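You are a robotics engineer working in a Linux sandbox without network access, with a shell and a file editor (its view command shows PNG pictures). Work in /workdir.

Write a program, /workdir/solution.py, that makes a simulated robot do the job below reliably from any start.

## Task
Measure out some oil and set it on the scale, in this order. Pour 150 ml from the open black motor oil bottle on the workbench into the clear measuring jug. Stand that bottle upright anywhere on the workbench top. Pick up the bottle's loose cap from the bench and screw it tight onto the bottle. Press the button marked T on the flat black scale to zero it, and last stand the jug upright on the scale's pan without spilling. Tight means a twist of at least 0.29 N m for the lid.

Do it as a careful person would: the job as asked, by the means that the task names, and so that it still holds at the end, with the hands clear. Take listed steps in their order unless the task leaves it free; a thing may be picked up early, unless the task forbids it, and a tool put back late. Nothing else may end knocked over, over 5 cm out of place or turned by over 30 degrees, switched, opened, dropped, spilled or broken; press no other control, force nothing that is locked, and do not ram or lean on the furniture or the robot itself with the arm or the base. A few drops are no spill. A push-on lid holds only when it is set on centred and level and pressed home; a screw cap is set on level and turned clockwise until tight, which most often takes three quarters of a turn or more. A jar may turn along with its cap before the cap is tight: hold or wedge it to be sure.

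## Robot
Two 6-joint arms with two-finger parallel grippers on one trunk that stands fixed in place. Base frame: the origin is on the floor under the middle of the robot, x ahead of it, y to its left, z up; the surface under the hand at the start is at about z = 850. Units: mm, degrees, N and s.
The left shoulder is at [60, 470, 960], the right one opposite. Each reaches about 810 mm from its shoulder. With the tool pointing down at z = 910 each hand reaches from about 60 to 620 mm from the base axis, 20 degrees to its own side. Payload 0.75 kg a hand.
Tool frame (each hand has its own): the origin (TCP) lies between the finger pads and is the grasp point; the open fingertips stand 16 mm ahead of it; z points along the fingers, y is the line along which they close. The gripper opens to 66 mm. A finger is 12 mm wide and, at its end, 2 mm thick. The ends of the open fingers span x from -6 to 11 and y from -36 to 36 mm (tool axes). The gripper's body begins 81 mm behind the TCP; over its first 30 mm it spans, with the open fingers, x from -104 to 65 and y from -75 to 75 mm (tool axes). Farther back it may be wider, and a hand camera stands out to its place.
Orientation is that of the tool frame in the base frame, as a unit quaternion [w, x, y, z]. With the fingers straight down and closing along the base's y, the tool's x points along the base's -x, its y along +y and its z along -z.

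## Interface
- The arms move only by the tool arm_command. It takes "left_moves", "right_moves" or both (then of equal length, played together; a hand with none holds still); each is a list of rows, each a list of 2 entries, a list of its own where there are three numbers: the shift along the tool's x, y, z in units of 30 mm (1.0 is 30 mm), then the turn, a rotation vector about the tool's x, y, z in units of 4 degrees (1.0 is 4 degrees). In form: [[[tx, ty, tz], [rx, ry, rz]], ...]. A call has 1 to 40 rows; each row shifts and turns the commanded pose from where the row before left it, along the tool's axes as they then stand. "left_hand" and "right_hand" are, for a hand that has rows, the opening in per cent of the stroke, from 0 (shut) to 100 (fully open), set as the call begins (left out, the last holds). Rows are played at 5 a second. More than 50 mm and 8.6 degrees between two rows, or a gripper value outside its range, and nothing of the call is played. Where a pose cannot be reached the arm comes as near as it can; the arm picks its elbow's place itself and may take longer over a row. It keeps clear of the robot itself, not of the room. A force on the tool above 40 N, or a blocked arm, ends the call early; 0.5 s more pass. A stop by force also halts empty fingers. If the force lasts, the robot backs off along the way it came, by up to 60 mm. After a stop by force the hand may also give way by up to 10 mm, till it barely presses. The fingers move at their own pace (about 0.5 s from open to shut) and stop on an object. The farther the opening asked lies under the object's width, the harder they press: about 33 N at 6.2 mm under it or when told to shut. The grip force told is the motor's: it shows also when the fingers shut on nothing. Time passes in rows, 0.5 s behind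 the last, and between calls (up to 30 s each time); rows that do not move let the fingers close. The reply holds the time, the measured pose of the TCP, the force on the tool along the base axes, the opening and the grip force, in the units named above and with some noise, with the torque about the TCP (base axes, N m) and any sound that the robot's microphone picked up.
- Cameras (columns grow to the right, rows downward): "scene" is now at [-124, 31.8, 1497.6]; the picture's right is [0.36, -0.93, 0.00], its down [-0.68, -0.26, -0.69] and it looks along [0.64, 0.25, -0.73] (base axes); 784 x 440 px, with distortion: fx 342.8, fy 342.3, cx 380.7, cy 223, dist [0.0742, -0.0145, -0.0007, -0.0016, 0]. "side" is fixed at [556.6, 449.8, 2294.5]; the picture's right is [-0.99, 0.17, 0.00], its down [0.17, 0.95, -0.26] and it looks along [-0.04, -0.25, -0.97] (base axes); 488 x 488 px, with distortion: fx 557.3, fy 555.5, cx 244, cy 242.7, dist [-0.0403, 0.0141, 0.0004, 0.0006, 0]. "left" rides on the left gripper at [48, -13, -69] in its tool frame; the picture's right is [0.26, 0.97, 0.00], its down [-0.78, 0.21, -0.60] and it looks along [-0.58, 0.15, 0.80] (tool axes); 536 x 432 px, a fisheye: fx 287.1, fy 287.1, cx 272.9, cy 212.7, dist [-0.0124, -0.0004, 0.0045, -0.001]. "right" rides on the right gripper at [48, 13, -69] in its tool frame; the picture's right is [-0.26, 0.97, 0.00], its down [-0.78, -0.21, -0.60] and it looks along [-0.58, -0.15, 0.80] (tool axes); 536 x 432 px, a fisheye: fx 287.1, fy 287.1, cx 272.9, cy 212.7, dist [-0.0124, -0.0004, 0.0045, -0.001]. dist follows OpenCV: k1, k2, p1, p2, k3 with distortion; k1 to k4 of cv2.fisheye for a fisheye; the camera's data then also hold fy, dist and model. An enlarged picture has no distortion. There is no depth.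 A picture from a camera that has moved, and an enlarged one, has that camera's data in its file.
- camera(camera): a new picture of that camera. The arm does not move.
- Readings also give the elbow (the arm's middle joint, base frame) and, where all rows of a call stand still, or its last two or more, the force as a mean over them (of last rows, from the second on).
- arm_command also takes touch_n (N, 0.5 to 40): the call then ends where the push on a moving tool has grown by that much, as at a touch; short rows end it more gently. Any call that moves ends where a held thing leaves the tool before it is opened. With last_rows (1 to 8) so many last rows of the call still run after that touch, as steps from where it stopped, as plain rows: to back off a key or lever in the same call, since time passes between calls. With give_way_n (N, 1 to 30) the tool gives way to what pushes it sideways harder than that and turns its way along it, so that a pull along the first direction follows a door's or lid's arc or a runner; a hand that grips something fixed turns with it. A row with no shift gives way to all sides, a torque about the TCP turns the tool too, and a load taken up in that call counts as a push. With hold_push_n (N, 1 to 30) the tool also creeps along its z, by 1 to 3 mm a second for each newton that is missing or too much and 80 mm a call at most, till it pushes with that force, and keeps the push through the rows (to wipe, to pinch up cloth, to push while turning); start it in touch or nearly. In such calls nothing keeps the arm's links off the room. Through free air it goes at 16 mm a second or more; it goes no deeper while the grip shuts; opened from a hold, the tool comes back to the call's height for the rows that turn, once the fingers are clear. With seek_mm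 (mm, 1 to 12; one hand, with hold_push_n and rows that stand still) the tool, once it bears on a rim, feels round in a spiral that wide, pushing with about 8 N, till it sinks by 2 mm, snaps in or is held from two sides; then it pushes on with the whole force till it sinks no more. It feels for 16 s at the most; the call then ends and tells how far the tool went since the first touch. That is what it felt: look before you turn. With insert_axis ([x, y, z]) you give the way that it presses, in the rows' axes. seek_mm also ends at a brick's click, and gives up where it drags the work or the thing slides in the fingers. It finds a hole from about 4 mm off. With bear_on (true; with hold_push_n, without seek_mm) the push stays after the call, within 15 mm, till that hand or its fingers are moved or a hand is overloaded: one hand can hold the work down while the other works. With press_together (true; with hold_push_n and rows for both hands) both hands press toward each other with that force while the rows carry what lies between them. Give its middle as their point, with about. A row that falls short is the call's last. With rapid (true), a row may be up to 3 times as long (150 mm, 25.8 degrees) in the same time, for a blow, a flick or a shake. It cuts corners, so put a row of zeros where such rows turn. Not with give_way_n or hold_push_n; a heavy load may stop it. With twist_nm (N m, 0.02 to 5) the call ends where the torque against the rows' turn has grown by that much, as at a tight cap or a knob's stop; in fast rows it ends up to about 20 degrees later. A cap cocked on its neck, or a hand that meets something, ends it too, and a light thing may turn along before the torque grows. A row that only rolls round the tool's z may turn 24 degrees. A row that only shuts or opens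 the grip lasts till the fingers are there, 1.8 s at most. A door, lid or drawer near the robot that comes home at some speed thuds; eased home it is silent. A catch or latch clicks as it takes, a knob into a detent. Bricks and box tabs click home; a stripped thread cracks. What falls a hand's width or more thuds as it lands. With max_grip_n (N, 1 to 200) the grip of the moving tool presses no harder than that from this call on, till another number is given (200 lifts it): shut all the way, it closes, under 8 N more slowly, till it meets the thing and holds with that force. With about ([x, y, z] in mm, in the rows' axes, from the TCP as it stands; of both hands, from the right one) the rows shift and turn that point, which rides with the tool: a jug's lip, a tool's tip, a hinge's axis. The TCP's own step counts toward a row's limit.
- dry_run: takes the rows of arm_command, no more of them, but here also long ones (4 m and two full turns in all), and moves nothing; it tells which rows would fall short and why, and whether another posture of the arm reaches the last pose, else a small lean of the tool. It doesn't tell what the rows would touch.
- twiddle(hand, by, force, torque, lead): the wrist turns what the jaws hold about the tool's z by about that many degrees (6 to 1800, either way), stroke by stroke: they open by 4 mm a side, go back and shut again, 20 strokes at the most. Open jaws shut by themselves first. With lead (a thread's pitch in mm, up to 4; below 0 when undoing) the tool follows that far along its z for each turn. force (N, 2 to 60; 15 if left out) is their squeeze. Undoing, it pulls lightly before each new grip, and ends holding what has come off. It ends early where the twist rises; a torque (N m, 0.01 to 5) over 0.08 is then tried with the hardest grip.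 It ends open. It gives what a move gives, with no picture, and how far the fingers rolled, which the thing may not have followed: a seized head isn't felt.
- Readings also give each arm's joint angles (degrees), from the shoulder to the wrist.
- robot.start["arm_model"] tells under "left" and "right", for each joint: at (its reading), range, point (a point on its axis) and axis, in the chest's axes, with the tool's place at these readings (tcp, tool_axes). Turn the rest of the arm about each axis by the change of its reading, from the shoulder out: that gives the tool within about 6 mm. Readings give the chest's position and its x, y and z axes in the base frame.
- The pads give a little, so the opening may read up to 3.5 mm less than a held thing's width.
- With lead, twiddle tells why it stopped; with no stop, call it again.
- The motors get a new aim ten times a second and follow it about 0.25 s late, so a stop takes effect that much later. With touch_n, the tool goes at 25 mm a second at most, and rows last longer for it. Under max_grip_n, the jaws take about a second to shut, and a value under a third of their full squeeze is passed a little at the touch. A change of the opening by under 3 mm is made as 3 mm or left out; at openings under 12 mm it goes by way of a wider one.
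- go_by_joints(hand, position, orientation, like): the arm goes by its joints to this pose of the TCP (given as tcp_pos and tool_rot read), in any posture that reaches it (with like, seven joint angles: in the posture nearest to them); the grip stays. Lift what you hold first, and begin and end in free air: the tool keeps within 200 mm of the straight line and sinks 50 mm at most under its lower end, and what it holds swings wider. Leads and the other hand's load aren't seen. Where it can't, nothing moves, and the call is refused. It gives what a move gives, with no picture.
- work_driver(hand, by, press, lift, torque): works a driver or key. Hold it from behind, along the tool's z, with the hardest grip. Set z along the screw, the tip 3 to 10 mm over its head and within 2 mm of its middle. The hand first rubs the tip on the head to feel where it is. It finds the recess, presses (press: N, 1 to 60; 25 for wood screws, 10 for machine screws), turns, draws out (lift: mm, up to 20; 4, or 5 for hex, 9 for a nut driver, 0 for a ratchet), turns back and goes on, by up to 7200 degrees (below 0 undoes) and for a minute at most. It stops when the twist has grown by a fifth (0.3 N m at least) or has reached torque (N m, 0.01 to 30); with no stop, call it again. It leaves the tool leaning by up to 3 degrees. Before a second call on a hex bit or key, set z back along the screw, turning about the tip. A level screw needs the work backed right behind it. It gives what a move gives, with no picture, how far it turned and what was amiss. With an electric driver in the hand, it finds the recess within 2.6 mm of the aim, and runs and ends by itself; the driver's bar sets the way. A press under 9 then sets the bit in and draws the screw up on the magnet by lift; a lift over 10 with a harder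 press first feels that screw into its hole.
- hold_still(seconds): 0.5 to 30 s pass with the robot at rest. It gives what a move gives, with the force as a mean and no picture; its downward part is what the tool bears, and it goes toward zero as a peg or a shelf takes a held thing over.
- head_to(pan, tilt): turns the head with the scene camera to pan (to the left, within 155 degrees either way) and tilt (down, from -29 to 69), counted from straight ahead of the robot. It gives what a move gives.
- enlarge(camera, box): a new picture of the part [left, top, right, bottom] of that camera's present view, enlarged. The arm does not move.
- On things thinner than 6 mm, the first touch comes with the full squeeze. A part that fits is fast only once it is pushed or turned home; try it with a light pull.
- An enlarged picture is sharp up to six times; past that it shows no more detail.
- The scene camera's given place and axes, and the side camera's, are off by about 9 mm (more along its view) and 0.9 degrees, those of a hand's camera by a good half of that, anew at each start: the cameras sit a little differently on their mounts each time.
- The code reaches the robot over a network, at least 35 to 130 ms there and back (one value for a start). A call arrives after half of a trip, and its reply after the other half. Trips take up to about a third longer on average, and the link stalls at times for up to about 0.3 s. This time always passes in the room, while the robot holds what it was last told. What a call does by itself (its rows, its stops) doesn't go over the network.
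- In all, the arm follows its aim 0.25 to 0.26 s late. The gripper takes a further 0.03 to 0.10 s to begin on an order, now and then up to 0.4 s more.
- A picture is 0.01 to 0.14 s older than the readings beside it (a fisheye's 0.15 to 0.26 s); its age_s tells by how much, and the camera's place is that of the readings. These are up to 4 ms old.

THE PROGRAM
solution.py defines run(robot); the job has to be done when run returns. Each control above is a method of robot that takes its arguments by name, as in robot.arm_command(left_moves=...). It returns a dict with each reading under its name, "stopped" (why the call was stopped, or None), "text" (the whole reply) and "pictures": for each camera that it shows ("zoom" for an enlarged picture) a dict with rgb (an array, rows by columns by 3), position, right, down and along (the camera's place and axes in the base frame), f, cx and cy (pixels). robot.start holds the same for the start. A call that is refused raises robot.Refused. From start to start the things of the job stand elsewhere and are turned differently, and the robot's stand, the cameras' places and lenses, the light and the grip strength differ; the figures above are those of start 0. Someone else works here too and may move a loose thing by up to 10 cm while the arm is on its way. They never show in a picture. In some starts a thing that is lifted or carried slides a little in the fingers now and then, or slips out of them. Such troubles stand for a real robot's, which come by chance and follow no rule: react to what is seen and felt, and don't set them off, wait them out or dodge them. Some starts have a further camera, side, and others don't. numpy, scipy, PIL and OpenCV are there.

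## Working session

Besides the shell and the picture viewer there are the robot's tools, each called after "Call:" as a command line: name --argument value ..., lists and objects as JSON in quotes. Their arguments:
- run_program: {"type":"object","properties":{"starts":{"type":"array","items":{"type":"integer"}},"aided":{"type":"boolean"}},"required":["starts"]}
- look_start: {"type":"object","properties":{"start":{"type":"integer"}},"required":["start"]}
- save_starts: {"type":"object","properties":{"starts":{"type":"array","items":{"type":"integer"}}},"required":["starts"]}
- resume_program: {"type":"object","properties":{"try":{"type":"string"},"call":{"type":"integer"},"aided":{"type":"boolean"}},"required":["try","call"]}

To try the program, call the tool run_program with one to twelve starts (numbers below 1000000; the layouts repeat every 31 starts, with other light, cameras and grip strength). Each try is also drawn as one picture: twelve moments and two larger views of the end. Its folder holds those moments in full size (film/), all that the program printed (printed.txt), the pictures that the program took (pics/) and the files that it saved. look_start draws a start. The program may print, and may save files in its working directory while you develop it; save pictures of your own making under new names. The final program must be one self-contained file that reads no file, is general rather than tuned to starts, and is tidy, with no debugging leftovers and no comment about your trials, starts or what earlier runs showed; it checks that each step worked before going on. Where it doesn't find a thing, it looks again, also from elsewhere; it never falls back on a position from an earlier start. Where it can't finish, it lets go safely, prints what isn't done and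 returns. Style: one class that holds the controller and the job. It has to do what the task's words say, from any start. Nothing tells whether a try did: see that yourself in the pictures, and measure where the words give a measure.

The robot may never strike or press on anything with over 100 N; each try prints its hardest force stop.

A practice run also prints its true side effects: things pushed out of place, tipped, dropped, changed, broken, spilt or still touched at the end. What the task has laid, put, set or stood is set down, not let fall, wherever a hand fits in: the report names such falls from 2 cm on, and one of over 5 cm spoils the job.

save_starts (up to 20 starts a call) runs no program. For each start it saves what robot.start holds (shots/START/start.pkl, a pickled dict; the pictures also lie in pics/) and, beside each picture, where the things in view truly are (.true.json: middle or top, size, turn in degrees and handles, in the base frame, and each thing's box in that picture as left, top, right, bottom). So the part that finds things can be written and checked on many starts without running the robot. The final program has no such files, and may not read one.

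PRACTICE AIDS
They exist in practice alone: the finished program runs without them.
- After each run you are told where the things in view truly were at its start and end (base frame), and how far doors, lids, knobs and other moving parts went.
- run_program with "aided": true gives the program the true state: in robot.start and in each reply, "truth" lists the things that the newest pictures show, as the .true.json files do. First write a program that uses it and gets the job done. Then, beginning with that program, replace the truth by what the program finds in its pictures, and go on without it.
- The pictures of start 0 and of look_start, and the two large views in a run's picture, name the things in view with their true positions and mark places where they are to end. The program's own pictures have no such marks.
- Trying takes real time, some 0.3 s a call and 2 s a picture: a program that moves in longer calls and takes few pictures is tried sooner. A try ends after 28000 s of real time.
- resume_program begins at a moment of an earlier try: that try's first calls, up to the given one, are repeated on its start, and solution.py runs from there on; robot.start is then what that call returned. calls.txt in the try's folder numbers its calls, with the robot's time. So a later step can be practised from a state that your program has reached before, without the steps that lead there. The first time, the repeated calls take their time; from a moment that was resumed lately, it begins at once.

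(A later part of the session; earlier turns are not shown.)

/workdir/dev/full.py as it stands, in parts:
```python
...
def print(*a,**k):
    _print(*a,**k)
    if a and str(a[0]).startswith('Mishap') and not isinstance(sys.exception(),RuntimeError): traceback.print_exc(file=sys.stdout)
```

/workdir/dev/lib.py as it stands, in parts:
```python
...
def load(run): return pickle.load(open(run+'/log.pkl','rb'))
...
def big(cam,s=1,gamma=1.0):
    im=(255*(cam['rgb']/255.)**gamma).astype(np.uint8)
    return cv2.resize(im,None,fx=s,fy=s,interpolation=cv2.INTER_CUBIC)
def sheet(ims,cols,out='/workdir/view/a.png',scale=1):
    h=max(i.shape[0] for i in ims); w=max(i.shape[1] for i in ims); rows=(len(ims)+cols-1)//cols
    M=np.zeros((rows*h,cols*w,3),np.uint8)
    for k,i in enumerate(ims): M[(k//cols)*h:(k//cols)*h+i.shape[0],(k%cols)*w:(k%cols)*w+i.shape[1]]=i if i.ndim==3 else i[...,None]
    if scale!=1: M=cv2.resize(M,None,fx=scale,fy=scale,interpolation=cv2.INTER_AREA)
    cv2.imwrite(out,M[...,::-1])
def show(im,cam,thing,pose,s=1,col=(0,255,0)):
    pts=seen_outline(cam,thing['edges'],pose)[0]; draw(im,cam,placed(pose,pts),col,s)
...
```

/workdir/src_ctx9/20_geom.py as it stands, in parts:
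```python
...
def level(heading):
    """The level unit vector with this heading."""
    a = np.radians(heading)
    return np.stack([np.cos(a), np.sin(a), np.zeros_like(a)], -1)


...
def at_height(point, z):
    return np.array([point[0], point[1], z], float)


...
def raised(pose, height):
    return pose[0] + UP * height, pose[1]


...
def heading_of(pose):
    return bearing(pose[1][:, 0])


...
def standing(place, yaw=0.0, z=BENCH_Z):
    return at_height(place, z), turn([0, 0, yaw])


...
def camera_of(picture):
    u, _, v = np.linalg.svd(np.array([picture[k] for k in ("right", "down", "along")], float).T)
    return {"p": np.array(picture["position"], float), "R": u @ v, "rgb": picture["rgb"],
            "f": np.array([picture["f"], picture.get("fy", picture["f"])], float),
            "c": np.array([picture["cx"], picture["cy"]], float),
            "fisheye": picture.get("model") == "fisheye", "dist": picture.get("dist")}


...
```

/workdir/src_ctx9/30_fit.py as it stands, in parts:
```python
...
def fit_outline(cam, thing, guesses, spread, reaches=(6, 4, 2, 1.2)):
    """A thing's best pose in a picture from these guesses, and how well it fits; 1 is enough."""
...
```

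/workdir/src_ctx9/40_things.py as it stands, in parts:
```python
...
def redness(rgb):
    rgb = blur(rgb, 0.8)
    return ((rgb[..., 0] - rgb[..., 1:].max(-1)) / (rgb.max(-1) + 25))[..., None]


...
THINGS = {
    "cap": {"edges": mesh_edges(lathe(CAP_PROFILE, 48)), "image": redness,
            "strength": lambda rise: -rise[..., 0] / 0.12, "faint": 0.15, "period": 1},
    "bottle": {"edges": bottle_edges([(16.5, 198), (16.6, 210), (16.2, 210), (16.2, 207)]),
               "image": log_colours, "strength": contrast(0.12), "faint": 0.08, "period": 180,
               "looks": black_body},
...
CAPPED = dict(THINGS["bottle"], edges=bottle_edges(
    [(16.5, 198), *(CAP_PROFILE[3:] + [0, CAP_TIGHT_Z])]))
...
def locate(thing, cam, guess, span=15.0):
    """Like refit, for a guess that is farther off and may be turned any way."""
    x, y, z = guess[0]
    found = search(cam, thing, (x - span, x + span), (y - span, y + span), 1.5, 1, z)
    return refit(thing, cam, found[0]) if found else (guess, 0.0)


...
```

Call:
run_program --starts '[1008,1022,992,995,996,1000,1005,1011,1017,1020,1001,1013]'

```text
start 1008: the program ran to its end; ended at 530 s after 419 calls; force stops 0; side effects: none; picture: runs/039_start1008/film.png
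truly, at the start (base frame, mm): motor oil bottle middle [410.0, 492.0, 961.0], turned -141.0 degrees; measuring jug middle [322.0, 157.0, 922.0], turned 155.0 degrees; parts scale tare button middle [264.0, -95.0, 869.0], slid to -0.0 (shut 0.0, open 2.0); parts scale pan top [368.0, -40.0, 868.0], turned -90.0 degrees; lid middle [300.0, 320.0, 861.0], turned -90.0 degrees; spare purple pack release button middle [553.0, -652.0, 892.0], slid to -0.0 (shut 0.0, open 3.0); battery terminal clamp middle [582.0, -408.0, 859.0], turned -98.0 degrees; terminal clamp bolt middle [581.0, -388.0, 861.0], turned to -0.0 degrees (shut 0.0, open 720.0); red box flap middle [577.0, -390.0, 851.0], turned -90.0 degrees; round cream release button middle [624.0, -386.0, 900.0], slid to -0.0 (shut 0.0, open 4.0); plastic tag middle [531.0, -269.0, 851.0], turned -90.0 degrees
truly, at the end (base frame, mm): motor oil bottle middle [318.0, 141.0, 961.0], turned 67.0 degrees; measuring jug middle [356.0, -32.0, 940.0], turned 141.0 degrees; workbench top top [730.0, -170.0, 850.0], turned -90.0 degrees; parts scale tare button middle [264.0, -95.0, 869.0], slid to -0.0 (shut 0.0, open 2.0); parts scale pan top [368.0, -40.0, 868.0], turned -90.0 degrees; vice jaw middle [220.0, 710.0, 920.0], slid to 0.0 (shut 0.0, open 80.0); vice screw bar middle [145.0, 710.0, 896.0], turned to 0.0 degrees (shut 0.0, open 200.0); spare purple pack release button middle [553.0, -652.0, 892.0], slid to -0.0 (shut 0.0, open 3.0); spare cover bolt middle [530.0, 590.0, 863.0], turned -90.0 degrees
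truly, parts that move: parts scale tare button slides from 0 (shut) to 2 (open) mm: -0 at the start, -0 to 2 on the way, -0 at the end; spare purple pack release button slides from 0 (shut) to 3 (open) mm: -0 at the start, -0 to -0 on the way, -0 at the end; terminal clamp bolt turns from 0 (shut) to 720 (open) degrees: -0 at the start, -0 to -0 on the way, -0 at the end; round cream release button slides from 0 (shut) to 4 (open) mm: -0 at the start, -0 to -0 on the way, -0 at the end; vice jaw slides from 0 (shut) to 80 (open) mm: 0 at the start, 0 to 0 on the way, 0 at the end; vice screw bar turns from 0 (shut) to 200 (open) degrees: 0 at the start, 0 to 0 on the way, 0 at the end; purple battery pack release button slides from 0 (shut) to 3 (open) mm: -0 at the start, -0 to -0 on the way, -0 at the end; black card end turns from 0 (shut) to 150 (open) degrees: 0 at the start, 0 to 0 on the way, 0 at the end
Poured about 147 ml.
The job is done.

start 1022: the program ran to its end; ended at 493 s after 411 calls; force stops 0; side effects: none; picture: runs/039_start1022/film.png
truly, at the start (base frame, mm): motor oil bottle middle [432.0, 358.0, 961.0], turned -47.0 degrees; measuring jug middle [456.0, 3.0, 922.0], turned 29.0 degrees; parts scale tare button middle [414.0, -245.0, 869.0], slid to -0.0 (shut 0.0, open 2.0); parts scale pan top [518.0, -190.0, 868.0], turned -90.0 degrees; lid middle [450.0, 170.0, 861.0], turned -90.0 degrees
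truly, at the end (base frame, mm): motor oil bottle middle [450.0, 205.0, 961.0], turned -134.0 degrees; measuring jug middle [536.0, -177.0, 940.0], turned 24.0 degrees; workbench top top [880.0, -320.0, 850.0], turned -90.0 degrees; parts scale tare button middle [414.0, -245.0, 869.0], slid to -0.0 (shut 0.0, open 2.0); parts scale pan top [518.0, -190.0, 868.0], turned -90.0 degrees; vice jaw middle [370.0, 560.0, 920.0], slid to 0.0 (shut 0.0, open 80.0); vice screw bar middle [295.0, 560.0, 896.0], turned to 0.0 degrees (shut 0.0, open 200.0)
truly, parts that move: parts scale tare button slides from 0 (shut) to 2 (open) mm: -0 at the start, -0 to 1.2 on the way, -0 at the end; vice jaw slides from 0 (shut) to 80 (open) mm: 0 at the start, 0 to 0 on the way, 0 at the end; vice screw bar turns from 0 (shut) to 200 (open) degrees: 0 at the start, 0 to 0 on the way, 0 at the end; purple battery pack release button slides from 0 (shut) to 3 (open) mm: -0 at the start, -0 to -0 on the way, -0 at the end; black card end turns from 0 (shut) to 150 (open) degrees: 0 at the start, 0 to 0 on the way, 0 at the end; terminal clamp bolt turns from 0 (shut) to 720 (open) degrees: -0 at the start, -0 to -0 on the way, -0 at the end; round cream release button slides from 0 (shut) to 4 (open) mm: -0 at the start, -0 to -0 on the way, -0 at the end; black card end turns from 0 (shut) to 150 (open) degrees: 0 at the start, 0 to 0 on the way, 0 at the end
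Mishap: the bottle slipped from the hand.
Poured about 149 ml.
Mishap: the jug is not seen on the pan.
The job is done.

start 992: the program ran to its end; ended at 603 s after 487 calls; force stops 0; side effects: none; picture: runs/039_start992/film.png
truly, at the start (base frame, mm): motor oil bottle middle [473.0, 503.0, 961.0], turned -159.0 degrees; measuring jug middle [404.0, 122.0, 922.0], turned 29.0 degrees; workbench top top [780.0, -220.0, 850.0], turned -90.0 degrees; parts scale tare button middle [314.0, -145.0, 869.0], slid to -0.0 (shut 0.0, open 2.0); parts scale pan top [418.0, -90.0, 868.0], turned -90.0 degrees; lid middle [350.0, 270.0, 861.0], turned -90.0 degrees; plastic tag middle [581.0, -319.0, 851.0], turned -90.0 degrees; terminal clamp bolt middle [631.0, -438.0, 861.0], turned to -0.0 degrees (shut 0.0, open 720.0); battery terminal clamp middle [632.0, -458.0, 859.0], turned -98.0 degrees; red box flap middle [627.0, -440.0, 851.0], turned -90.0 degrees
truly, at the end (base frame, mm): motor oil bottle middle [346.0, 167.0, 961.0], turned -126.0 degrees; measuring jug middle [438.0, -81.0, 940.0], turned 21.0 degrees; workbench top top [780.0, -220.0, 850.0], turned -90.0 degrees; parts scale tare button middle [314.0, -145.0, 869.0], slid to -0.0 (shut 0.0, open 2.0); parts scale pan top [418.0, -90.0, 868.0], turned -90.0 degrees; vice jaw middle [270.0, 660.0, 920.0], slid to 0.0 (shut 0.0, open 80.0); vice screw bar middle [195.0, 660.0, 896.0], turned to 0.0 degrees (shut 0.0, open 200.0)
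truly, parts that move: parts scale tare button slides from 0 (shut) to 2 (open) mm: -0 at the start, -0 to 1.2 on the way, -0 at the end; terminal clamp bolt turns from 0 (shut) to 720 (open) degrees: -0 at the start, -0 to -0 on the way, -0 at the end; vice jaw slides from 0 (shut) to 80 (open) mm: 0 at the start, 0 to 0 on the way, 0 at the end; vice screw bar turns from 0 (shut) to 200 (open) degrees: 0 at the start, 0 to 0 on the way, 0 at the end; black card end turns from 0 (shut) to 150 (open) degrees: 0 at the start, 0 to 0 on the way, 0 at the end; purple battery pack release button slides from 0 (shut) to 3 (open) mm: -0 at the start, -0 to -0 on the way, -0 at the end; black card end turns from 0 (shut) to 150 (open) degrees: 0 at the start, 0 to 0 on the way, 0 at the end; black card end turns from 0 (shut) to 150 (open) degrees: 0 at the start, 0 to 0 on the way, 0 at the end
Poured about 148 ml.
The job is done.

start 995: the program ran to its end; ended at 596 s after 491 calls; force stops 0; side effects: none; picture: runs/039_start995/film.png
truly, at the start (base frame, mm): motor oil bottle middle [447.0, 528.0, 961.0], turned -9.0 degrees; measuring jug middle [385.0, 191.0, 922.0], turned -153.0 degrees; parts scale tare button middle [264.0, -95.0, 869.0], slid to -0.0 (shut 0.0, open 2.0); parts scale pan top [368.0, -40.0, 868.0], turned -90.0 degrees; lid middle [300.0, 320.0, 861.0], turned -90.0 degrees; spare purple pack release button middle [553.0, -652.0, 892.0], slid to -0.0 (shut 0.0, open 3.0); battery terminal clamp middle [582.0, -408.0, 859.0], turned -98.0 degrees; terminal clamp bolt middle [581.0, -388.0, 861.0], turned to -0.0 degrees (shut 0.0, open 720.0); red box flap middle [577.0, -390.0, 851.0], turned -90.0 degrees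; round cream release button middle [624.0, -386.0, 900.0], slid to -0.0 (shut 0.0, open 4.0); plastic tag middle [531.0, -269.0, 851.0], turned -90.0 degrees; small washer middle [524.0, 160.0, 853.0], turned -90.0 degrees
truly, at the end (base frame, mm): motor oil bottle middle [297.0, 199.0, 961.0], turned 42.0 degrees; measuring jug middle [364.0, -30.0, 940.0], turned 135.0 degrees; workbench top top [730.0, -170.0, 850.0], turned -90.0 degrees; parts scale tare button middle [264.0, -95.0, 869.0], slid to -0.0 (shut 0.0, open 2.0); parts scale pan top [368.0, -40.0, 868.0], turned -90.0 degrees; vice jaw middle [220.0, 710.0, 920.0], slid to 0.0 (shut 0.0, open 80.0); vice screw bar middle [145.0, 710.0, 896.0], turned to 0.0 degrees (shut 0.0, open 200.0); spare purple pack release button middle [553.0, -652.0, 892.0], slid to -0.0 (shut 0.0, open 3.0); spare cover bolt middle [530.0, 590.0, 863.0], turned -90.0 degrees; lid middle [297.0, 199.0, 1066.0], turned -163.0 degrees
truly, parts that move: parts scale tare button slides from 0 (shut) to 2 (open) mm: -0 at the start, -0 to 1.8 on the way, -0 at the end; spare purple pack release button slides from 0 (shut) to 3 (open) mm: -0 at the start, -0 to -0 on the way, -0 at the end; terminal clamp bolt turns from 0 (shut) to 720 (open) degrees: -0 at the start, -0 to -0 on the way, -0 at the end; round cream release button slides from 0 (shut) to 4 (open) mm: -0 at the start, -0 to -0 on the way, -0 at the end; vice jaw slides from 0 (shut) to 80 (open) mm: 0 at the start, 0 to 0 on the way, 0 at the end; vice screw bar turns from 0 (shut) to 200 (open) degrees: 0 at the start, 0 to 0 on the way, 0 at the end; purple battery pack release button slides from 0 (shut) to 3 (open) mm: -0 at the start, -0 to -0 on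 the way, -0 at the end; black card end turns from 0 (shut) to 150 (open) degrees: 0 at the start, 0 to 0 on the way, 0 at the end
Poured about 148 ml.
Mishap: the cap is not seen in the hand.
The job is done.

start 996: the program ran to its end; ended at 578 s after 401 calls; force stops 2, the hardest at 40 N; side effects: none; picture: runs/039_start996/film.png
truly, at the start (base frame, mm): motor oil bottle middle [389.0, 433.0, 961.0], turned 93.0 degrees; measuring jug middle [463.0, 177.0, 922.0], turned -76.0 degrees; workbench top top [780.0, -220.0, 850.0], turned -90.0 degrees; parts scale tare button middle [314.0, -145.0, 869.0], slid to -0.0 (shut 0.0, open 2.0); parts scale pan top [418.0, -90.0, 868.0], turned -90.0 degrees; lid middle [350.0, 270.0, 861.0], turned -90.0 degrees; plastic tag middle [581.0, -319.0, 851.0], turned -90.0 degrees; terminal clamp bolt middle [631.0, -438.0, 861.0], turned to -0.0 degrees (shut 0.0, open 720.0); battery terminal clamp middle [632.0, -458.0, 859.0], turned -98.0 degrees; red box flap middle [627.0, -440.0, 851.0], turned -90.0 degrees
truly, at the end (base frame, mm): motor oil bottle middle [340.0, 107.0, 961.0], turned 115.0 degrees; measuring jug middle [430.0, -103.0, 940.0], turned -54.0 degrees; workbench top top [780.0, -220.0, 850.0], turned -90.0 degrees; parts scale tare button middle [314.0, -145.0, 869.0], slid to -0.0 (shut 0.0, open 2.0); parts scale pan top [418.0, -90.0, 868.0], turned -90.0 degrees; vice jaw middle [270.0, 660.0, 920.0], slid to 0.0 (shut 0.0, open 80.0); vice screw bar middle [195.0, 660.0, 896.0], turned to 0.0 degrees (shut 0.0, open 200.0)
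truly, parts that move: parts scale tare button slides from 0 (shut) to 2 (open) mm: -0 at the start, -0 to 1.8 on the way, -0 at the end; terminal clamp bolt turns from 0 (shut) to 720 (open) degrees: -0 at the start, -0 to -0 on the way, -0 at the end; vice jaw slides from 0 (shut) to 80 (open) mm: 0 at the start, 0 to 0 on the way, 0 at the end; vice screw bar turns from 0 (shut) to 200 (open) degrees: 0 at the start, 0 to 0 on the way, 0 at the end; black card end turns from 0 (shut) to 150 (open) degrees: 0 at the start, 0 to 0 on the way, 0 at the end; purple battery pack release button slides from 0 (shut) to 3 (open) mm: -0 at the start, -0 to -0 on the way, -0 at the end; black card end turns from 0 (shut) to 150 (open) degrees: 0 at the start, 0 to 0 on the way, 0 at the end; black card end turns from 0 (shut) to 150 (open) degrees: 0 at the start, 0 to 0 on the way, 0 at the end
Poured about 144 ml.
The job is done.

start 1000: the program ran to its end; ended at 481 s after 384 calls; force stops 0; side effects: none; picture: runs/039_start1000/film.png
truly, at the start (base frame, mm): motor oil bottle middle [434.0, 376.0, 961.0], turned -31.0 degrees; measuring jug middle [416.0, 63.0, 922.0], turned 126.0 degrees; workbench top top [780.0, -270.0, 850.0], turned -90.0 degrees; parts scale tare button middle [314.0, -195.0, 869.0], slid to -0.0 (shut 0.0, open 2.0); parts scale pan top [418.0, -140.0, 868.0], turned -90.0 degrees; lid middle [350.0, 220.0, 861.0], turned -90.0 degrees; plastic tag middle [581.0, -369.0, 851.0], turned -90.0 degrees; terminal clamp bolt middle [631.0, -488.0, 861.0], turned to -0.0 degrees (shut 0.0, open 720.0); battery terminal clamp middle [632.0, -508.0, 859.0], turned -98.0 degrees; red box flap middle [627.0,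 -490.0, 851.0], turned -90.0 degrees
truly, at the end (base frame, mm): motor oil bottle middle [341.0, 235.0, 961.0], turned 54.0 degrees; measuring jug middle [415.0, -125.0, 940.0], turned 115.0 degrees; workbench top top [780.0, -270.0, 850.0], turned -90.0 degrees; parts scale tare button middle [314.0, -195.0, 869.0], slid to -0.0 (shut 0.0, open 2.0); parts scale pan top [418.0, -140.0, 868.0], turned -90.0 degrees; vice jaw middle [270.0, 610.0, 920.0], slid to 0.0 (shut 0.0, open 80.0); vice screw bar middle [195.0, 610.0, 896.0], turned to 0.0 degrees (shut 0.0, open 200.0); lid middle [341.0, 235.0, 1066.0], turned -120.0 degrees
truly, parts that move: parts scale tare button slides from 0 (shut) to 2 (open) mm: -0 at the start, -0 to 2 on the way, -0 at the end; terminal clamp bolt turns from 0 (shut) to 720 (open) degrees: -0 at the start, -0 to -0 on the way, -0 at the end; vice jaw slides from 0 (shut) to 80 (open) mm: 0 at the start, 0 to 0 on the way, 0 at the end; vice screw bar turns from 0 (shut) to 200 (open) degrees: 0 at the start, 0 to 0 on the way, 0 at the end; purple battery pack release button slides from 0 (shut) to 3 (open) mm: -0 at the start, -0 to -0 on the way, -0 at the end; black card end turns from 0 (shut) to 150 (open) degrees: 0 at the start, 0 to 0 on the way, 0 at the end; black card end turns from 0 (shut) to 150 (open) degrees: 0 at the start, 0 to 0 on the way, 0 at the end; black card end turns from 0 (shut) to 150 (open) degrees: 0 at the start, 0 to 0 on the way, 0 at the end
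Poured about 146 ml.
The job is done.

start 1005: the program ran to its end; ended at 514 s after 432 calls; force stops 0; side effects: none; picture: runs/039_start1005/film.png
truly, at the start (base frame, mm): motor oil bottle middle [437.0, 499.0, 961.0], turned 116.0 degrees; measuring jug middle [366.0, 196.0, 922.0], turned 5.0 degrees; parts scale tare button middle [264.0, -95.0, 869.0], slid to -0.0 (shut 0.0, open 2.0); parts scale pan top [368.0, -40.0, 868.0], turned -90.0 degrees; lid middle [300.0, 320.0, 861.0], turned -90.0 degrees; spare purple pack release button middle [553.0, -652.0, 892.0], slid to -0.0 (shut 0.0, open 3.0); battery terminal clamp middle [582.0, -408.0, 859.0], turned -98.0 degrees; terminal clamp bolt middle [581.0, -388.0, 861.0], turned to -0.0 degrees (shut 0.0, open 720.0); red box flap middle [577.0, -390.0, 851.0], turned -90.0 degrees; round cream release button middle [624.0, -386.0, 900.0], slid to -0.0 (shut 0.0, open 4.0); plastic tag middle [531.0, -269.0, 851.0], turned -90.0 degrees; spare purple pack middle [600.0, -645.0, 875.0], turned -82.0 degrees
truly, at the end (base frame, mm): motor oil bottle middle [287.0, 155.0, 961.0], turned -111.0 degrees; measuring jug middle [375.0, -29.0, 940.0], turned 70.0 degrees; workbench top top [730.0, -170.0, 850.0], turned -90.0 degrees; parts scale tare button middle [264.0, -95.0, 869.0], slid to -0.0 (shut 0.0, open 2.0); parts scale pan top [368.0, -40.0, 868.0], turned -90.0 degrees; vice jaw middle [220.0, 710.0, 920.0], slid to 0.0 (shut 0.0, open 80.0); vice screw bar middle [145.0, 710.0, 896.0], turned to 0.0 degrees (shut 0.0, open 200.0); spare purple pack release button middle [553.0, -652.0, 892.0], slid to -0.0 (shut 0.0, open 3.0); spare cover bolt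 middle [530.0, 590.0, 863.0], turned -90.0 degrees
truly, parts that move: parts scale tare button slides from 0 (shut) to 2 (open) mm: -0 at the start, -0 to 2 on the way, -0 at the end; spare purple pack release button slides from 0 (shut) to 3 (open) mm: -0 at the start, -0 to -0 on the way, -0 at the end; terminal clamp bolt turns from 0 (shut) to 720 (open) degrees: -0 at the start, -0 to -0 on the way, -0 at the end; round cream release button slides from 0 (shut) to 4 (open) mm: -0 at the start, -0 to -0 on the way, -0 at the end; vice jaw slides from 0 (shut) to 80 (open) mm: 0 at the start, 0 to 0 on the way, 0 at the end; vice screw bar turns from 0 (shut) to 200 (open) degrees: 0 at the start, 0 to 0 on the way, 0 at the end; purple battery pack release button slides from 0 (shut) to 3 (open) mm: -0 at the start, -0 to -0 on the way, -0 at the end; black card end turns from 0 (shut) to 150 (open) degrees: 0 at the start, 0 to 0 on the way, 0 at the end
Poured about 147 ml.
The job is done.

start 1011: the program ran to its end; ended at 489 s after 392 calls; force stops 0; side effects: none; picture: runs/039_start1011/film.png
truly, at the start (base frame, mm): motor oil bottle middle [445.0, 293.0, 961.0], turned -165.0 degrees; measuring jug middle [440.0, -67.0, 922.0], turned 177.0 degrees; parts scale tare button middle [414.0, -345.0, 869.0], slid to -0.0 (shut 0.0, open 2.0); parts scale pan top [518.0, -290.0, 868.0], turned -90.0 degrees; vice jaw middle [370.0, 460.0, 920.0], slid to 0.0 (shut 0.0, open 80.0); vice screw bar middle [295.0, 460.0, 896.0], turned to 0.0 degrees (shut 0.0, open 200.0); parts scale middle [500.0, -290.0, 859.0], turned -90.0 degrees
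truly, at the end (base frame, mm): motor oil bottle middle [448.0, 201.0, 961.0], turned -133.0 degrees; measuring jug middle [501.0, -277.0, 940.0], turned 153.0 degrees; parts scale tare button middle [414.0, -345.0, 869.0], slid to -0.0 (shut 0.0, open 2.0); parts scale pan top [518.0, -290.0, 868.0], turned -90.0 degrees; vice jaw middle [370.0, 460.0, 920.0], slid to 0.0 (shut 0.0, open 80.0); vice screw bar middle [295.0, 460.0, 896.0], turned to 0.0 degrees (shut 0.0, open 200.0)
truly, parts that move: parts scale tare button slides from 0 (shut) to 2 (open) mm: -0 at the start, -0 to 1.4 on the way, -0 at the end; vice jaw slides from 0 (shut) to 80 (open) mm: 0 at the start, 0 to 0 on the way, 0 at the end; vice screw bar turns from 0 (shut) to 200 (open) degrees: 0 at the start, 0 to 0 on the way, 0 at the end; black card end turns from 0 (shut) to 150 (open) degrees: 0 at the start, 0 to 0 on the way, 0 at the end; purple battery pack release button slides from 0 (shut) to 3 (open) mm: -0 at the start, -0 to -0 on the way, -0 at the end; terminal clamp bolt turns from 0 (shut) to 720 (open) degrees: -0 at the start, -0 to -0 on the way, -0 at the end; round cream release button slides from 0 (shut) to 4 (open) mm: -0 at the start, -0 to -0 on the way, -0 at the end; black card end turns from 0 (shut) to 150 (open) degrees: 0 at the start, 0 to 0 on the way, 0 at the end
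Poured about 149 ml.
The job is done.

start 1017: the program ran to its end; ended at 630 s after 470 calls; force stops 0; side effects: none; picture: runs/039_start1017/film.png
truly, at the start (base frame, mm): motor oil bottle middle [441.0, 539.0, 961.0], turned -35.0 degrees; measuring jug middle [313.0, 206.0, 922.0], turned 169.0 degrees; workbench top top [730.0, -170.0, 850.0], turned -90.0 degrees; parts scale tare button middle [264.0, -95.0, 869.0], slid to -0.0 (shut 0.0, open 2.0); parts scale pan top [368.0, -40.0, 868.0], turned -90.0 degrees; lid middle [300.0, 320.0, 861.0], turned -90.0 degrees; vice jaw middle [220.0, 710.0, 920.0], slid to 0.0 (shut 0.0, open 80.0); spare purple pack release button middle [553.0, -652.0, 892.0], slid to -0.0 (shut 0.0, open 3.0); battery terminal clamp middle [582.0, -408.0, 859.0], turned -98.0 degrees; terminal clamp bolt middle [581.0, -388.0, 861.0], turned to -0.0 degrees (shut 0.0, open 720.0); red box flap middle [577.0, -390.0, 851.0], turned -90.0 degrees; round cream release button middle [624.0, -386.0, 900.0], slid to -0.0 (shut 0.0, open 4.0); plastic tag middle [531.0, -269.0, 851.0], turned -90.0 degrees; vice screw bar middle [145.0, 710.0, 896.0], turned to 0.0 degrees (shut 0.0, open 200.0)
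truly, at the end (base frame, mm): motor oil bottle middle [311.0, 141.0, 961.0], turned 65.0 degrees; measuring jug middle [357.0, -35.0, 940.0], turned 164.0 degrees; workbench top top [730.0, -170.0, 850.0], turned -90.0 degrees; parts scale tare button middle [264.0, -95.0, 869.0], slid to -0.0 (shut 0.0, open 2.0); parts scale pan top [368.0, -40.0, 868.0], turned -90.0 degrees; vice jaw middle [220.0, 710.0, 920.0], slid to 0.0 (shut 0.0, open 80.0); vice screw bar middle [145.0, 710.0, 896.0], turned to 0.0 degrees (shut 0.0, open 200.0); spare purple pack release button middle [553.0, -652.0, 892.0], slid to -0.0 (shut 0.0, open 3.0); spare cover bolt middle [530.0, 590.0, 863.0], turned -90.0 degrees
truly, parts that move: parts scale tare button slides from 0 (shut) to 2 (open) mm: -0 at the start, -0 to 2 on the way, -0 at the end; vice jaw slides from 0 (shut) to 80 (open) mm: 0 at the start, 0 to 0 on the way, 0 at the end; spare purple pack release button slides from 0 (shut) to 3 (open) mm: -0 at the start, -0 to -0 on the way, -0 at the end; terminal clamp bolt turns from 0 (shut) to 720 (open) degrees: -0 at the start, -0 to -0 on the way, -0 at the end; round cream release button slides from 0 (shut) to 4 (open) mm: -0 at the start, -0 to -0 on the way, -0 at the end; vice screw bar turns from 0 (shut) to 200 (open) degrees: 0 at the start, 0 to 0 on the way, 0 at the end; purple battery pack release button slides from 0 (shut) to 3 (open) mm: -0 at the start, -0 to -0 on the way, -0 at the end; black card end turns from 0 (shut) to 150 (open) degrees: 0 at the start, 0 to 0 on the way, 0 at the end
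Poured about 149 ml.
The job is done.

start 1020: the program ran to its end; ended at 560 s after 427 calls; force stops 0; side effects: none; picture: runs/039_start1020/film.png
truly, at the start (base frame, mm): motor oil bottle middle [436.0, 271.0, 961.0], turned 127.0 degrees; measuring jug middle [426.0, -25.0, 922.0], turned -178.0 degrees; parts scale tare button middle [414.0, -345.0, 869.0], slid to -0.0 (shut 0.0, open 2.0); parts scale pan top [518.0, -290.0, 868.0], turned -90.0 degrees; lid middle [450.0, 70.0, 861.0], turned -90.0 degrees; parts scale middle [500.0, -290.0, 859.0], turned -90.0 degrees; vice jaw middle [370.0, 460.0, 920.0], slid to 0.0 (shut 0.0, open 80.0); vice screw bar middle [295.0, 460.0, 896.0], turned to 0.0 degrees (shut 0.0, open 200.0)
truly, at the end (base frame, mm): motor oil bottle middle [431.0, 219.0, 961.0], turned 77.0 degrees; measuring jug middle [514.0, -292.0, 940.0], turned 163.0 degrees; parts scale tare button middle [414.0, -345.0, 869.0], slid to -0.0 (shut 0.0, open 2.0); parts scale pan top [518.0, -290.0, 868.0], turned -90.0 degrees; vice jaw middle [370.0, 460.0, 920.0], slid to 0.0 (shut 0.0, open 80.0); vice screw bar middle [295.0, 460.0, 896.0], turned to 0.0 degrees (shut 0.0, open 200.0)
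truly, parts that move: parts scale tare button slides from 0 (shut) to 2 (open) mm: -0 at the start, -0 to 1.5 on the way, -0 at the end; vice jaw slides from 0 (shut) to 80 (open) mm: 0 at the start, 0 to 0 on the way, 0 at the end; vice screw bar turns from 0 (shut) to 200 (open) degrees: 0 at the start, 0 to 0 on the way, 0 at the end; black card end turns from 0 (shut) to 150 (open) degrees: 0 at the start, 0 to 0 on the way, 0 at the end; purple battery pack release button slides from 0 (shut) to 3 (open) mm: -0 at the start, -0 to -0 on the way, -0 at the end; terminal clamp bolt turns from 0 (shut) to 720 (open) degrees: -0 at the start, -0 to -0 on the way, -0 at the end; round cream release button slides from 0 (shut) to 4 (open) mm: -0 at the start, -0 to -0 on the way, -0 at the end; black card end turns from 0 (shut) to 150 (open) degrees: 0 at the start, 0 to 0 on the way, 0 at the end
Poured about 146 ml.
The job is done.

start 1001: the program ran to its end; ended at 577 s after 440 calls; force stops 0; side effects: none; picture: runs/039_start1001/film.png
truly, at the start (base frame, mm): motor oil bottle middle [462.0, 385.0, 961.0], turned 115.0 degrees; measuring jug middle [374.0, 104.0, 922.0], turned -169.0 degrees; workbench top top [780.0, -220.0, 850.0], turned -90.0 degrees; parts scale tare button middle [314.0, -145.0, 869.0], slid to -0.0 (shut 0.0, open 2.0); parts scale pan top [418.0, -90.0, 868.0], turned -90.0 degrees; lid middle [350.0, 270.0, 861.0], turned -90.0 degrees; plastic tag middle [581.0, -319.0, 851.0], turned -90.0 degrees; terminal clamp bolt middle [631.0, -438.0, 861.0], turned to -0.0 degrees (shut 0.0, open 720.0); battery terminal clamp middle [632.0, -458.0, 859.0], turned -98.0 degrees; red box flap middle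 [627.0, -440.0, 851.0], turned -90.0 degrees
truly, at the end (base frame, mm): motor oil bottle middle [369.0, 232.0, 961.0], turned -127.0 degrees; measuring jug middle [406.0, -86.0, 940.0], turned 174.0 degrees; workbench top top [780.0, -220.0, 850.0], turned -90.0 degrees; parts scale tare button middle [314.0, -145.0, 869.0], slid to -0.0 (shut 0.0, open 2.0); parts scale pan top [418.0, -90.0, 868.0], turned -90.0 degrees; vice jaw middle [270.0, 660.0, 920.0], slid to 0.0 (shut 0.0, open 80.0); vice screw bar middle [195.0, 660.0, 896.0], turned to 0.0 degrees (shut 0.0, open 200.0); lid middle [369.0, 232.0, 1066.0], turned -86.0 degrees; spare purple pack release button middle [603.0, -702.0, 892.0], slid to -0.0 (shut 0.0, open 3.0)
truly, parts that move: parts scale tare button slides from 0 (shut) to 2 (open) mm: -0 at the start, -0 to 1.2 on the way, -0 at the end; terminal clamp bolt turns from 0 (shut) to 720 (open) degrees: -0 at the start, -0 to -0 on the way, -0 at the end; vice jaw slides from 0 (shut) to 80 (open) mm: 0 at the start, 0 to 0 on the way, 0 at the end; vice screw bar turns from 0 (shut) to 200 (open) degrees: 0 at the start, 0 to 0 on the way, 0 at the end; black card end turns from 0 (shut) to 150 (open) degrees: 0 at the start, 0 to 0 on the way, 0 at the end; purple battery pack release button slides from 0 (shut) to 3 (open) mm: -0 at the start, -0 to -0 on the way, -0 at the end; black card end turns from 0 (shut) to 150 (open) degrees: 0 at the start, 0 to 0 on the way, 0 at the end; black card end turns from 0 (shut) to 150 (open) degrees: 0 at the start, 0 to 0 on the way, 0 at the end
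Poured about 151 ml.
The job is done.

start 1013: the program ran to its end; ended at 496 s after 465 calls; force stops 0; side effects: none; picture: runs/039_start1013/film.png
truly, at the start (base frame, mm): motor oil bottle middle [431.0, 470.0, 961.0], turned -113.0 degrees; measuring jug middle [313.0, 164.0, 922.0], turned -13.0 degrees; parts scale tare button middle [264.0, -95.0, 869.0], slid to -0.0 (shut 0.0, open 2.0); parts scale pan top [368.0, -40.0, 868.0], turned -90.0 degrees; lid middle [300.0, 320.0, 861.0], turned -90.0 degrees; spare purple pack release button middle [553.0, -652.0, 892.0], slid to -0.0 (shut 0.0, open 3.0); battery terminal clamp middle [582.0, -408.0, 859.0], turned -98.0 degrees; terminal clamp bolt middle [581.0, -388.0, 861.0], turned to -0.0 degrees (shut 0.0, open 720.0); red box flap middle [577.0, -390.0, 851.0], turned -90.0 degrees; round cream release button middle [624.0, -386.0, 900.0], slid to -0.0 (shut 0.0, open 4.0); plastic tag middle [531.0, -269.0, 851.0], turned -90.0 degrees; small washer middle [524.0, 160.0, 853.0], turned -90.0 degrees
truly, at the end (base frame, mm): motor oil bottle middle [430.0, 610.0, 961.0], turned 18.0 degrees; measuring jug middle [313.0, 164.0, 922.0], turned -13.0 degrees; workbench top top [730.0, -170.0, 850.0], turned -90.0 degrees; parts scale tare button middle [264.0, -95.0, 869.0], slid to -0.0 (shut 0.0, open 2.0); parts scale pan top [368.0, -40.0, 868.0], turned -90.0 degrees; lid middle [430.0, 610.0, 1067.0], turned -57.0 degrees; vice jaw middle [220.0, 710.0, 920.0], slid to 0.0 (shut 0.0, open 80.0); vice screw bar middle [145.0, 710.0, 896.0], turned to 0.0 degrees (shut 0.0, open 200.0); spare purple pack release button middle [553.0, -652.0, 892.0],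 slid to -0.0 (shut 0.0, open 3.0); spare cover bolt middle [530.0, 590.0, 863.0], turned -90.0 degrees
truly, parts that move: parts scale tare button slides from 0 (shut) to 2 (open) mm: -0 at the start, -0 to -0 on the way, -0 at the end; spare purple pack release button slides from 0 (shut) to 3 (open) mm: -0 at the start, -0 to -0 on the way, -0 at the end; terminal clamp bolt turns from 0 (shut) to 720 (open) degrees: -0 at the start, -0 to -0 on the way, -0 at the end; round cream release button slides from 0 (shut) to 4 (open) mm: -0 at the start, -0 to -0 on the way, -0 at the end; vice jaw slides from 0 (shut) to 80 (open) mm: 0 at the start, 0 to 0 on the way, 0 at the end; vice screw bar turns from 0 (shut) to 200 (open) degrees: 0 at the start, 0 to 0 on the way, 0 at the end; purple battery pack release button slides from 0 (shut) to 3 (open) mm: -0 at the start, -0 to -0 on the way, -0 at the end; black card end turns from 0 (shut) to 150 (open) degrees: 0 at the start, 0 to 0 on the way, 0 at the end
Poured about 151 ml.
Mishap: the cap is not seen on the neck.
Mishap: the cap was not found.
Mishap: the cap was not found.
Mishap: the cap was not found.
Mishap: the cap was not found.
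Not done: screw the cap on, zero the scale, stand the jug on the pan.
```

```bash
cd /workdir && cp solution.py final_039.py && cat runs/039_start1013/printed.txt && ls runs/039_start1013/pics | grep png | awk -F_ '$1>215' | tr '\n' ' '; awk '$1>235 && $1<345' runs/039_start1013/calls.txt | awk '{printf "%s:%s:%s ",$1,$2,substr($4,1,4)}'; cat runs/039_start1013/pics/$(ls runs/039_start1013/pics | grep zoom.json | tail -1)
```

```text
Poured about 151 ml.
Mishap: the cap is not seen on the neck.
Mishap: the cap was not found.
Mishap: the cap was not found.
Mishap: the cap was not found.
Mishap: the cap was not found.
Not done: screw the cap on, zero the scale, stand the jug on the pan.
217_zoom.png 219_zoom.png 221_zoom.png 224_zoom.png 226_zoom.png 230_zoom.png 231_zoom.png 232_zoom.png 233_zoom.png 235_zoom.png 246_zoom.png 247_zoom.png 248_zoom.png 249_zoom.png 250_zoom.png 251_zoom.png 252_zoom.png 257_zoom.png 259_left.png 269_zoom.png 270_zoom.png 271_zoom.png 272_zoom.png 275_zoom.png 285_zoom.png 290_zoom.png 292_left.png 304_left.png 317_zoom.png 318_zoom.png 325_zoom.png 326_zoom.png 327_zoom.png 328_scene.png 329_zoom.png 330_zoom.png 331_zoom.png 332_zoom.png 333_scene.png 334_zoom.png 335_zoom.png 336_zoom.png 337_zoom.png 340_left.png 344_left.png 348_left.png 353_right.png 357_right.png 361_right.png 370_zoom.png 371_zoom.png 372_zoom.png 373_scene.png 374_zoom.png 375_zoom.png 376_zoom.png 377_zoom.png 378_scene.png 379_zoom.png 380_zoom.png 381_zoom.png 382_zoom.png 385_left.png 389_left.png 393_left.png 397_right.png 402_right.png 406_right.png 414_zoom.png 415_zoom.png 416_zoom.png 417_scene.png 418_zoom.png 419_zoom.png 420_zoom.png 421_zoom.png 422_scene.png 423_zoom.png 424_zoom.png 425_zoom.png 426_zoom.png 429_left.png 433_left.png 437_left.png 441_right.png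 446_right.png 450_right.png 458_zoom.png 459_zoom.png 460_zoom.png 461_scene.png 462_zoom.png 463_zoom.png 464_zoom.png 465_zoom.png 466_scene.png 467_zoom.png 468_zoom.png 469_zoom.png 470_zoom.png 473_left.png 477_left.png 481_left.png 485_right.png 490_right.png 494_right.png 236:258.3:arm_ 237:259.3:arm_ 238:260.2:arm_ 239:261.2:arm_ 240:263.1:arm_ 241:264.5:arm_ 242:264.6:enla 243:264.8:enla 244:264.9:enla 245:265.0:enla 246:270.9:arm_ 247:271.0:enla 248:272.5:arm_ 249:273.3:arm_ 250:274.9:arm_ 251:276.0:arm_ 252:277.2:arm_ 253:278.8:arm_ 254:280.1:arm_ 255:281.4:arm_ 256:282.6:go_b 257:282.6:enla 258:284.3:arm_ 259:286.4:go_b 260:289.0:arm_ 261:289.0:enla 262:290.1:hold 263:290.2:came 264:291.2:arm_ 265:292.2:arm_ 266:293.2:arm_ 267:294.1:arm_ 268:296.1:arm_ 269:297.5:arm_ 270:301.3:arm_ 271:304.1:go_b 272:304.8:arm_ 273:305.9:hold 274:305.9:came 275:307.7:arm_ 276:308.7:arm_ 277:310.3:arm_ 278:311.5:arm_ 279:313.9:arm_ 280:321.6:arm_ 281:322.8:arm_ 282:324.3:arm_ 283:325.7:arm_ 284:326.9:arm_ 285:328.1:go_b 286:328.1:enla 287:328.5:enla 288:329.7:arm_ 289:331.1:arm_ 290:331.9:go_b 291:333.1:arm_ 292:334.4:arm_ 293:335.3:go_b 294:335.4:enla 295:335.7:enla 296:335.8:enla 297:336.0:came 298:336.2:enla 299:336.4:enla 300:336.5:enla 301:336.9:enla 302:337.1:came 303:337.3:enla 304:337.4:enla 305:337.6:enla 306:337.8:enla 307:340.3:go_b 308:341.4:hold 309:341.4:came 310:343.9:go_b 311:346.1:go_b 312:347.1:hold 313:347.1:came 314:349.0:go_b 315:350.6:go_b 316:351.6:hold 317:351.7:came 318:353.0:go_b 319:355.7:go_b 320:356.8:hold 321:356.8:came 322:359.2:go_b 323:361.4:go_b 324:362.5:hold 325:362.5:came 326:364.3:go_b 327:366.0:go_b 328:367.0:hold 329:367.1:came 330:368.3:go_b 331:369.8:arm_ 332:371.2:arm_ 333:372.0:go_b 334:373.2:arm_ 335:374.5:arm_ 336:375.4:go_b 337:375.4:enla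 338:375.7:enla 339:375.8:enla 340:376.0:came 341:376.2:enla 342:376.4:enla 343:376.5:enla 344:376.7:enla {"position": [-119.2, 9.2, 1496.8], "right": [0.1046, -0.9945, 0.0], "down": [-0.7283, -0.0766, -0.681], "along": [0.6773, 0.0712, -0.7323], "f": 2047.0, "cx": 291.8, "cy": 161.8, "age_s": 0.104}
```

View /workdir/runs/039_start1013/film.png

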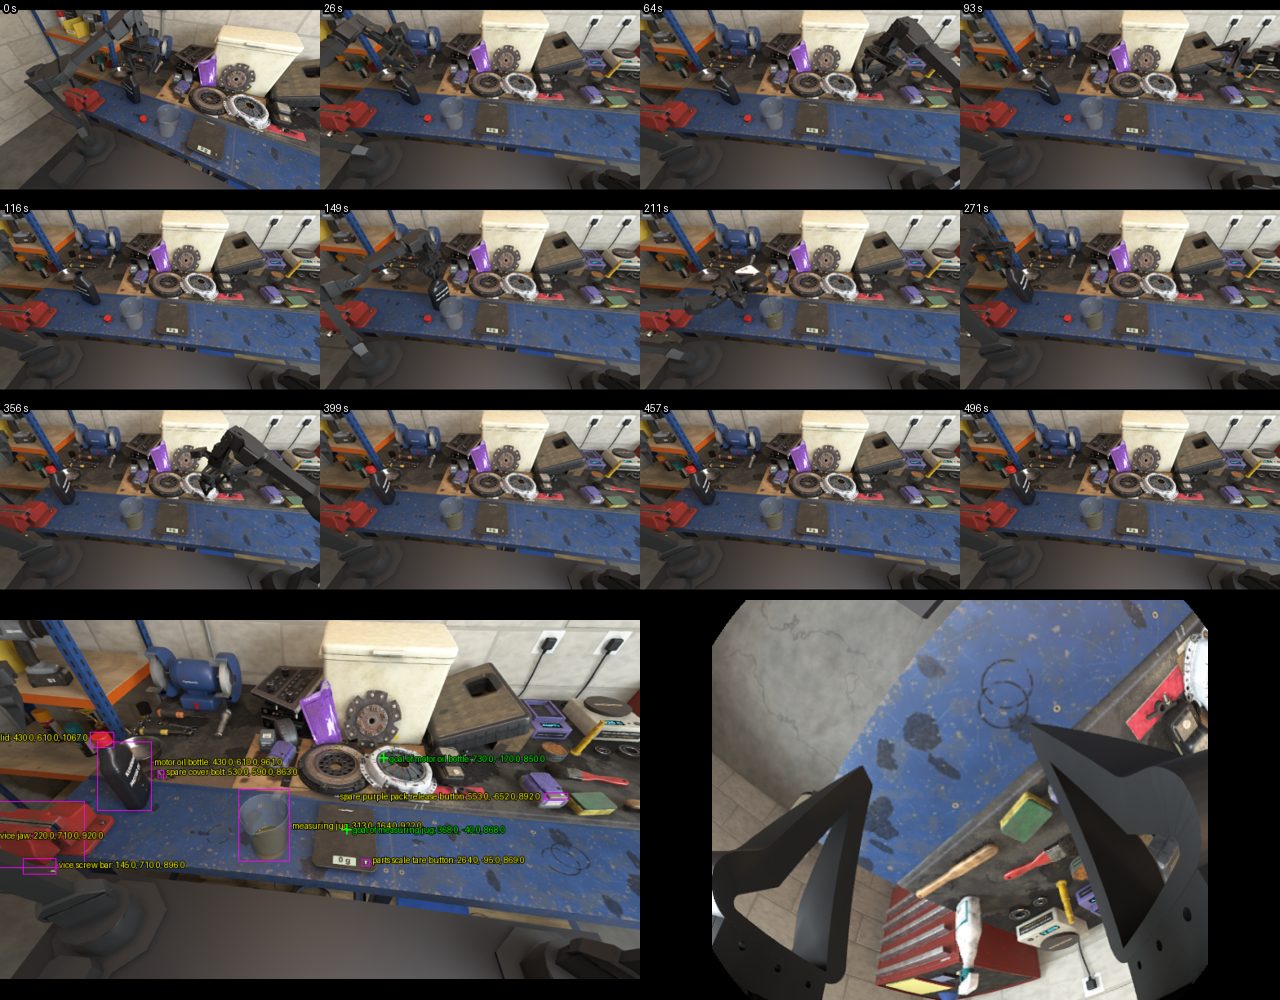

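```bash
cd /workdir && python3 - <<'EOF'
import cv2,numpy as np
ims=[cv2.imread(f'runs/039_start1013/pics/{n}.png') for n in ('285_zoom','317_zoom','318_zoom','326_zoom')]
print([i.shape for i in ims])
h=max(i.shape[0] for i in ims); w=max(i.shape[1] for i in ims)
ims=[cv2.copyMakeBorder(i,0,h-i.shape[0],0,w-i.shape[1],0) for i in ims]
cv2.imwrite('view/a.png',np.vstack([np.hstack(ims[:2]),np.hstack(ims[2:])]))
EOF
```

```text
[(443, 784, 3), (443, 784, 3), (443, 784, 3), (443, 784, 3)]
```

View /workdir/view/a.png

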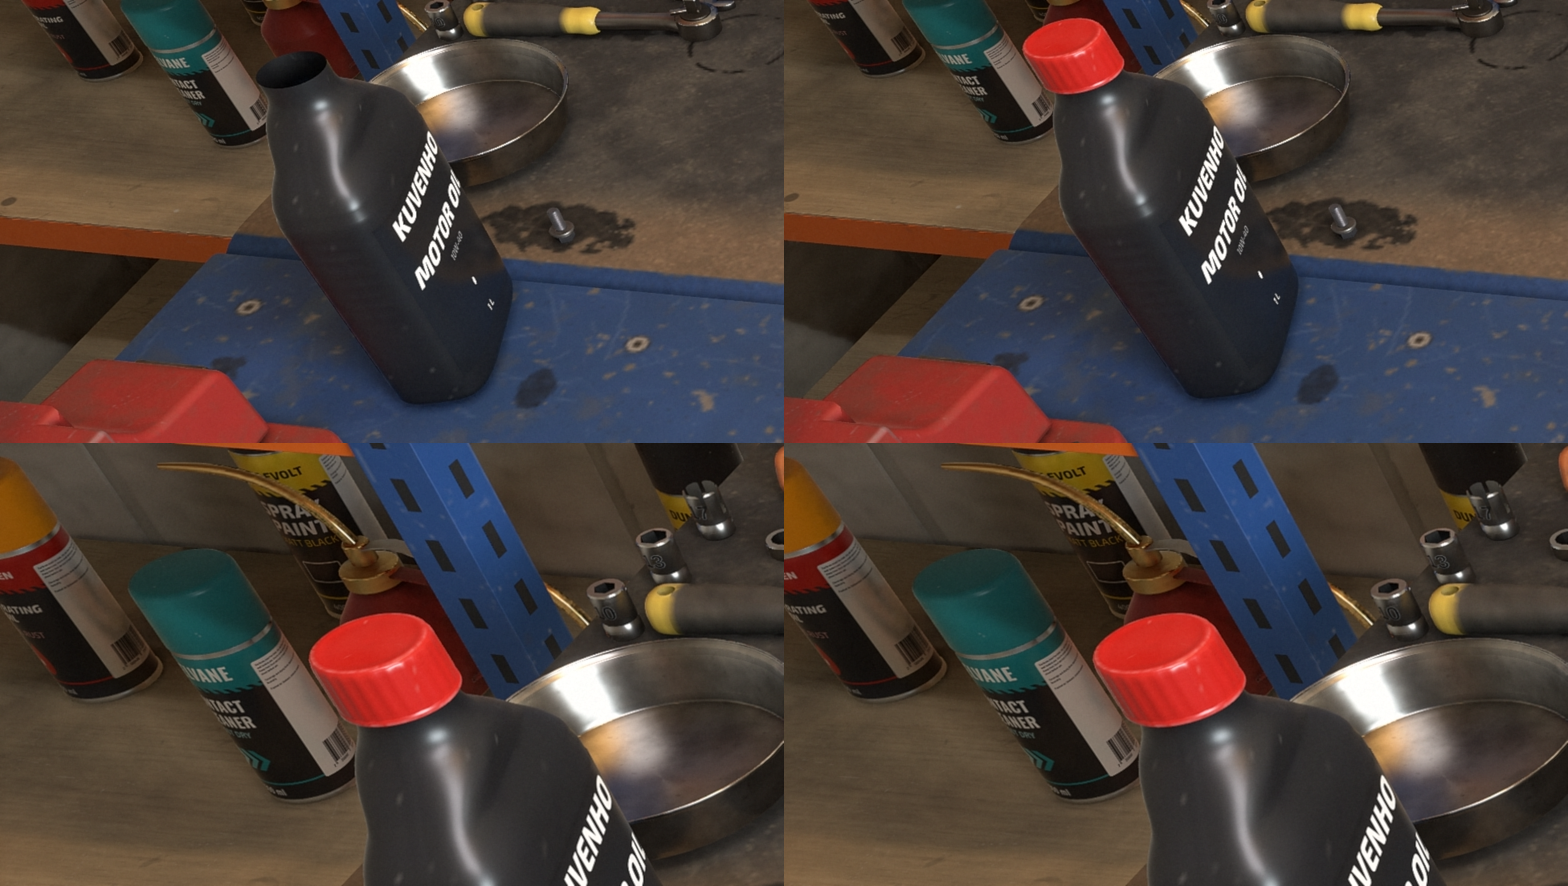

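```bash
cd /workdir && cat >> dev/lib.py <<'EOF'
ring=lambda r,*a: list(r*level(np.arange(0,360,60))) if not a else at_height(r,a[1])+level(np.arange(72)*5)*a[0]
import json
def pic(run,name):
    j=json.load(open(f'/workdir/runs/{run}/pics/{name}.json')); j['rgb']=cv2.imread(f'/workdir/runs/{run}/pics/{name}.png')[...,::-1].copy(); return camera_of(j)
EOF
cat > dev/v64.py <<'EOF'
exec(open('/workdir/dev/lib.py').read())
R='039_start1013'
c=pic(R,'317_zoom'); b,f=locate(CAPPED,c,standing([430,610],18),25); print(b[0],heading_of(b),f)
c=pic(R,'318_zoom')
guess=raised(standing(b[0]),206)
p,f=fit_outline(c,THINGS['cap'],[raised(guess,z) for z in (0,8,16)],[1,1,8,0,0,0]); print(p[0],f)
im=big(c,2); show(im,c,THINGS['cap'],p,2)
r=redness(c['rgb'])[...,0]
sheet([im[250:700,500:1100],cv2.resize((r.clip(0,1)*255).astype(np.uint8),None,fx=2,fy=2)[250:700,500:1100]],2)
EOF
python3 dev/v64.py; grep -h cap_on_neck runs/03[5-8]*/out.txt | awk '{print $3}' | cut -c1-5 | sort | uniq -c | tr '\n' ' '; grep -h "part \[1, 1, 8\]" runs/03[5-8]*/out.txt | awk '{print $NF}' | sort -n | tr '\n' ' '
```

```text
[442.55 603.66 850.  ] 20.33032538119502 1.8410228879923518
[ 442.66  603.56 1053.45] 0.834422885720663
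      1 201.6       1 201.8       1 202.2       1 202.5       1 202.6       1 202.8       3 202.9       2 203.0       2 203.1       2 203.2       1 203.7       1 204.0       1 204.1       1 204.4       1 204.5       2 204.6       3 204.7       3 204.8       1 204.9       4 205.0       3 205.1       4 205.2       5 205.3       3 205.4       1 205.7       1 205.9      26 None -0.00 -0.00 -0.00 0.00 0.00 0.00 0.00 0.01 0.01 0.01 0.01 0.01 0.02 0.02 0.03 0.03 0.03 0.03 0.03 0.04 0.04 0.04 0.06 0.35 0.35 0.35 1.12 1.12 1.12 1.17 1.31 1.31 1.32 1.33 1.36 1.38 1.39 1.44 1.44 1.45 1.46 1.46 1.46 1.46 1.46 1.47 1.48 1.48 1.48 1.50 1.51 1.51 1.52 1.53 1.53 1.53 1.55 1.55 1.55 1.56 1.57 1.57 1.58 1.58 1.59 1.59 1.59 1.59 1.60 1.61 1.61 1.61 1.63 1.64 1.64 1.67 
```

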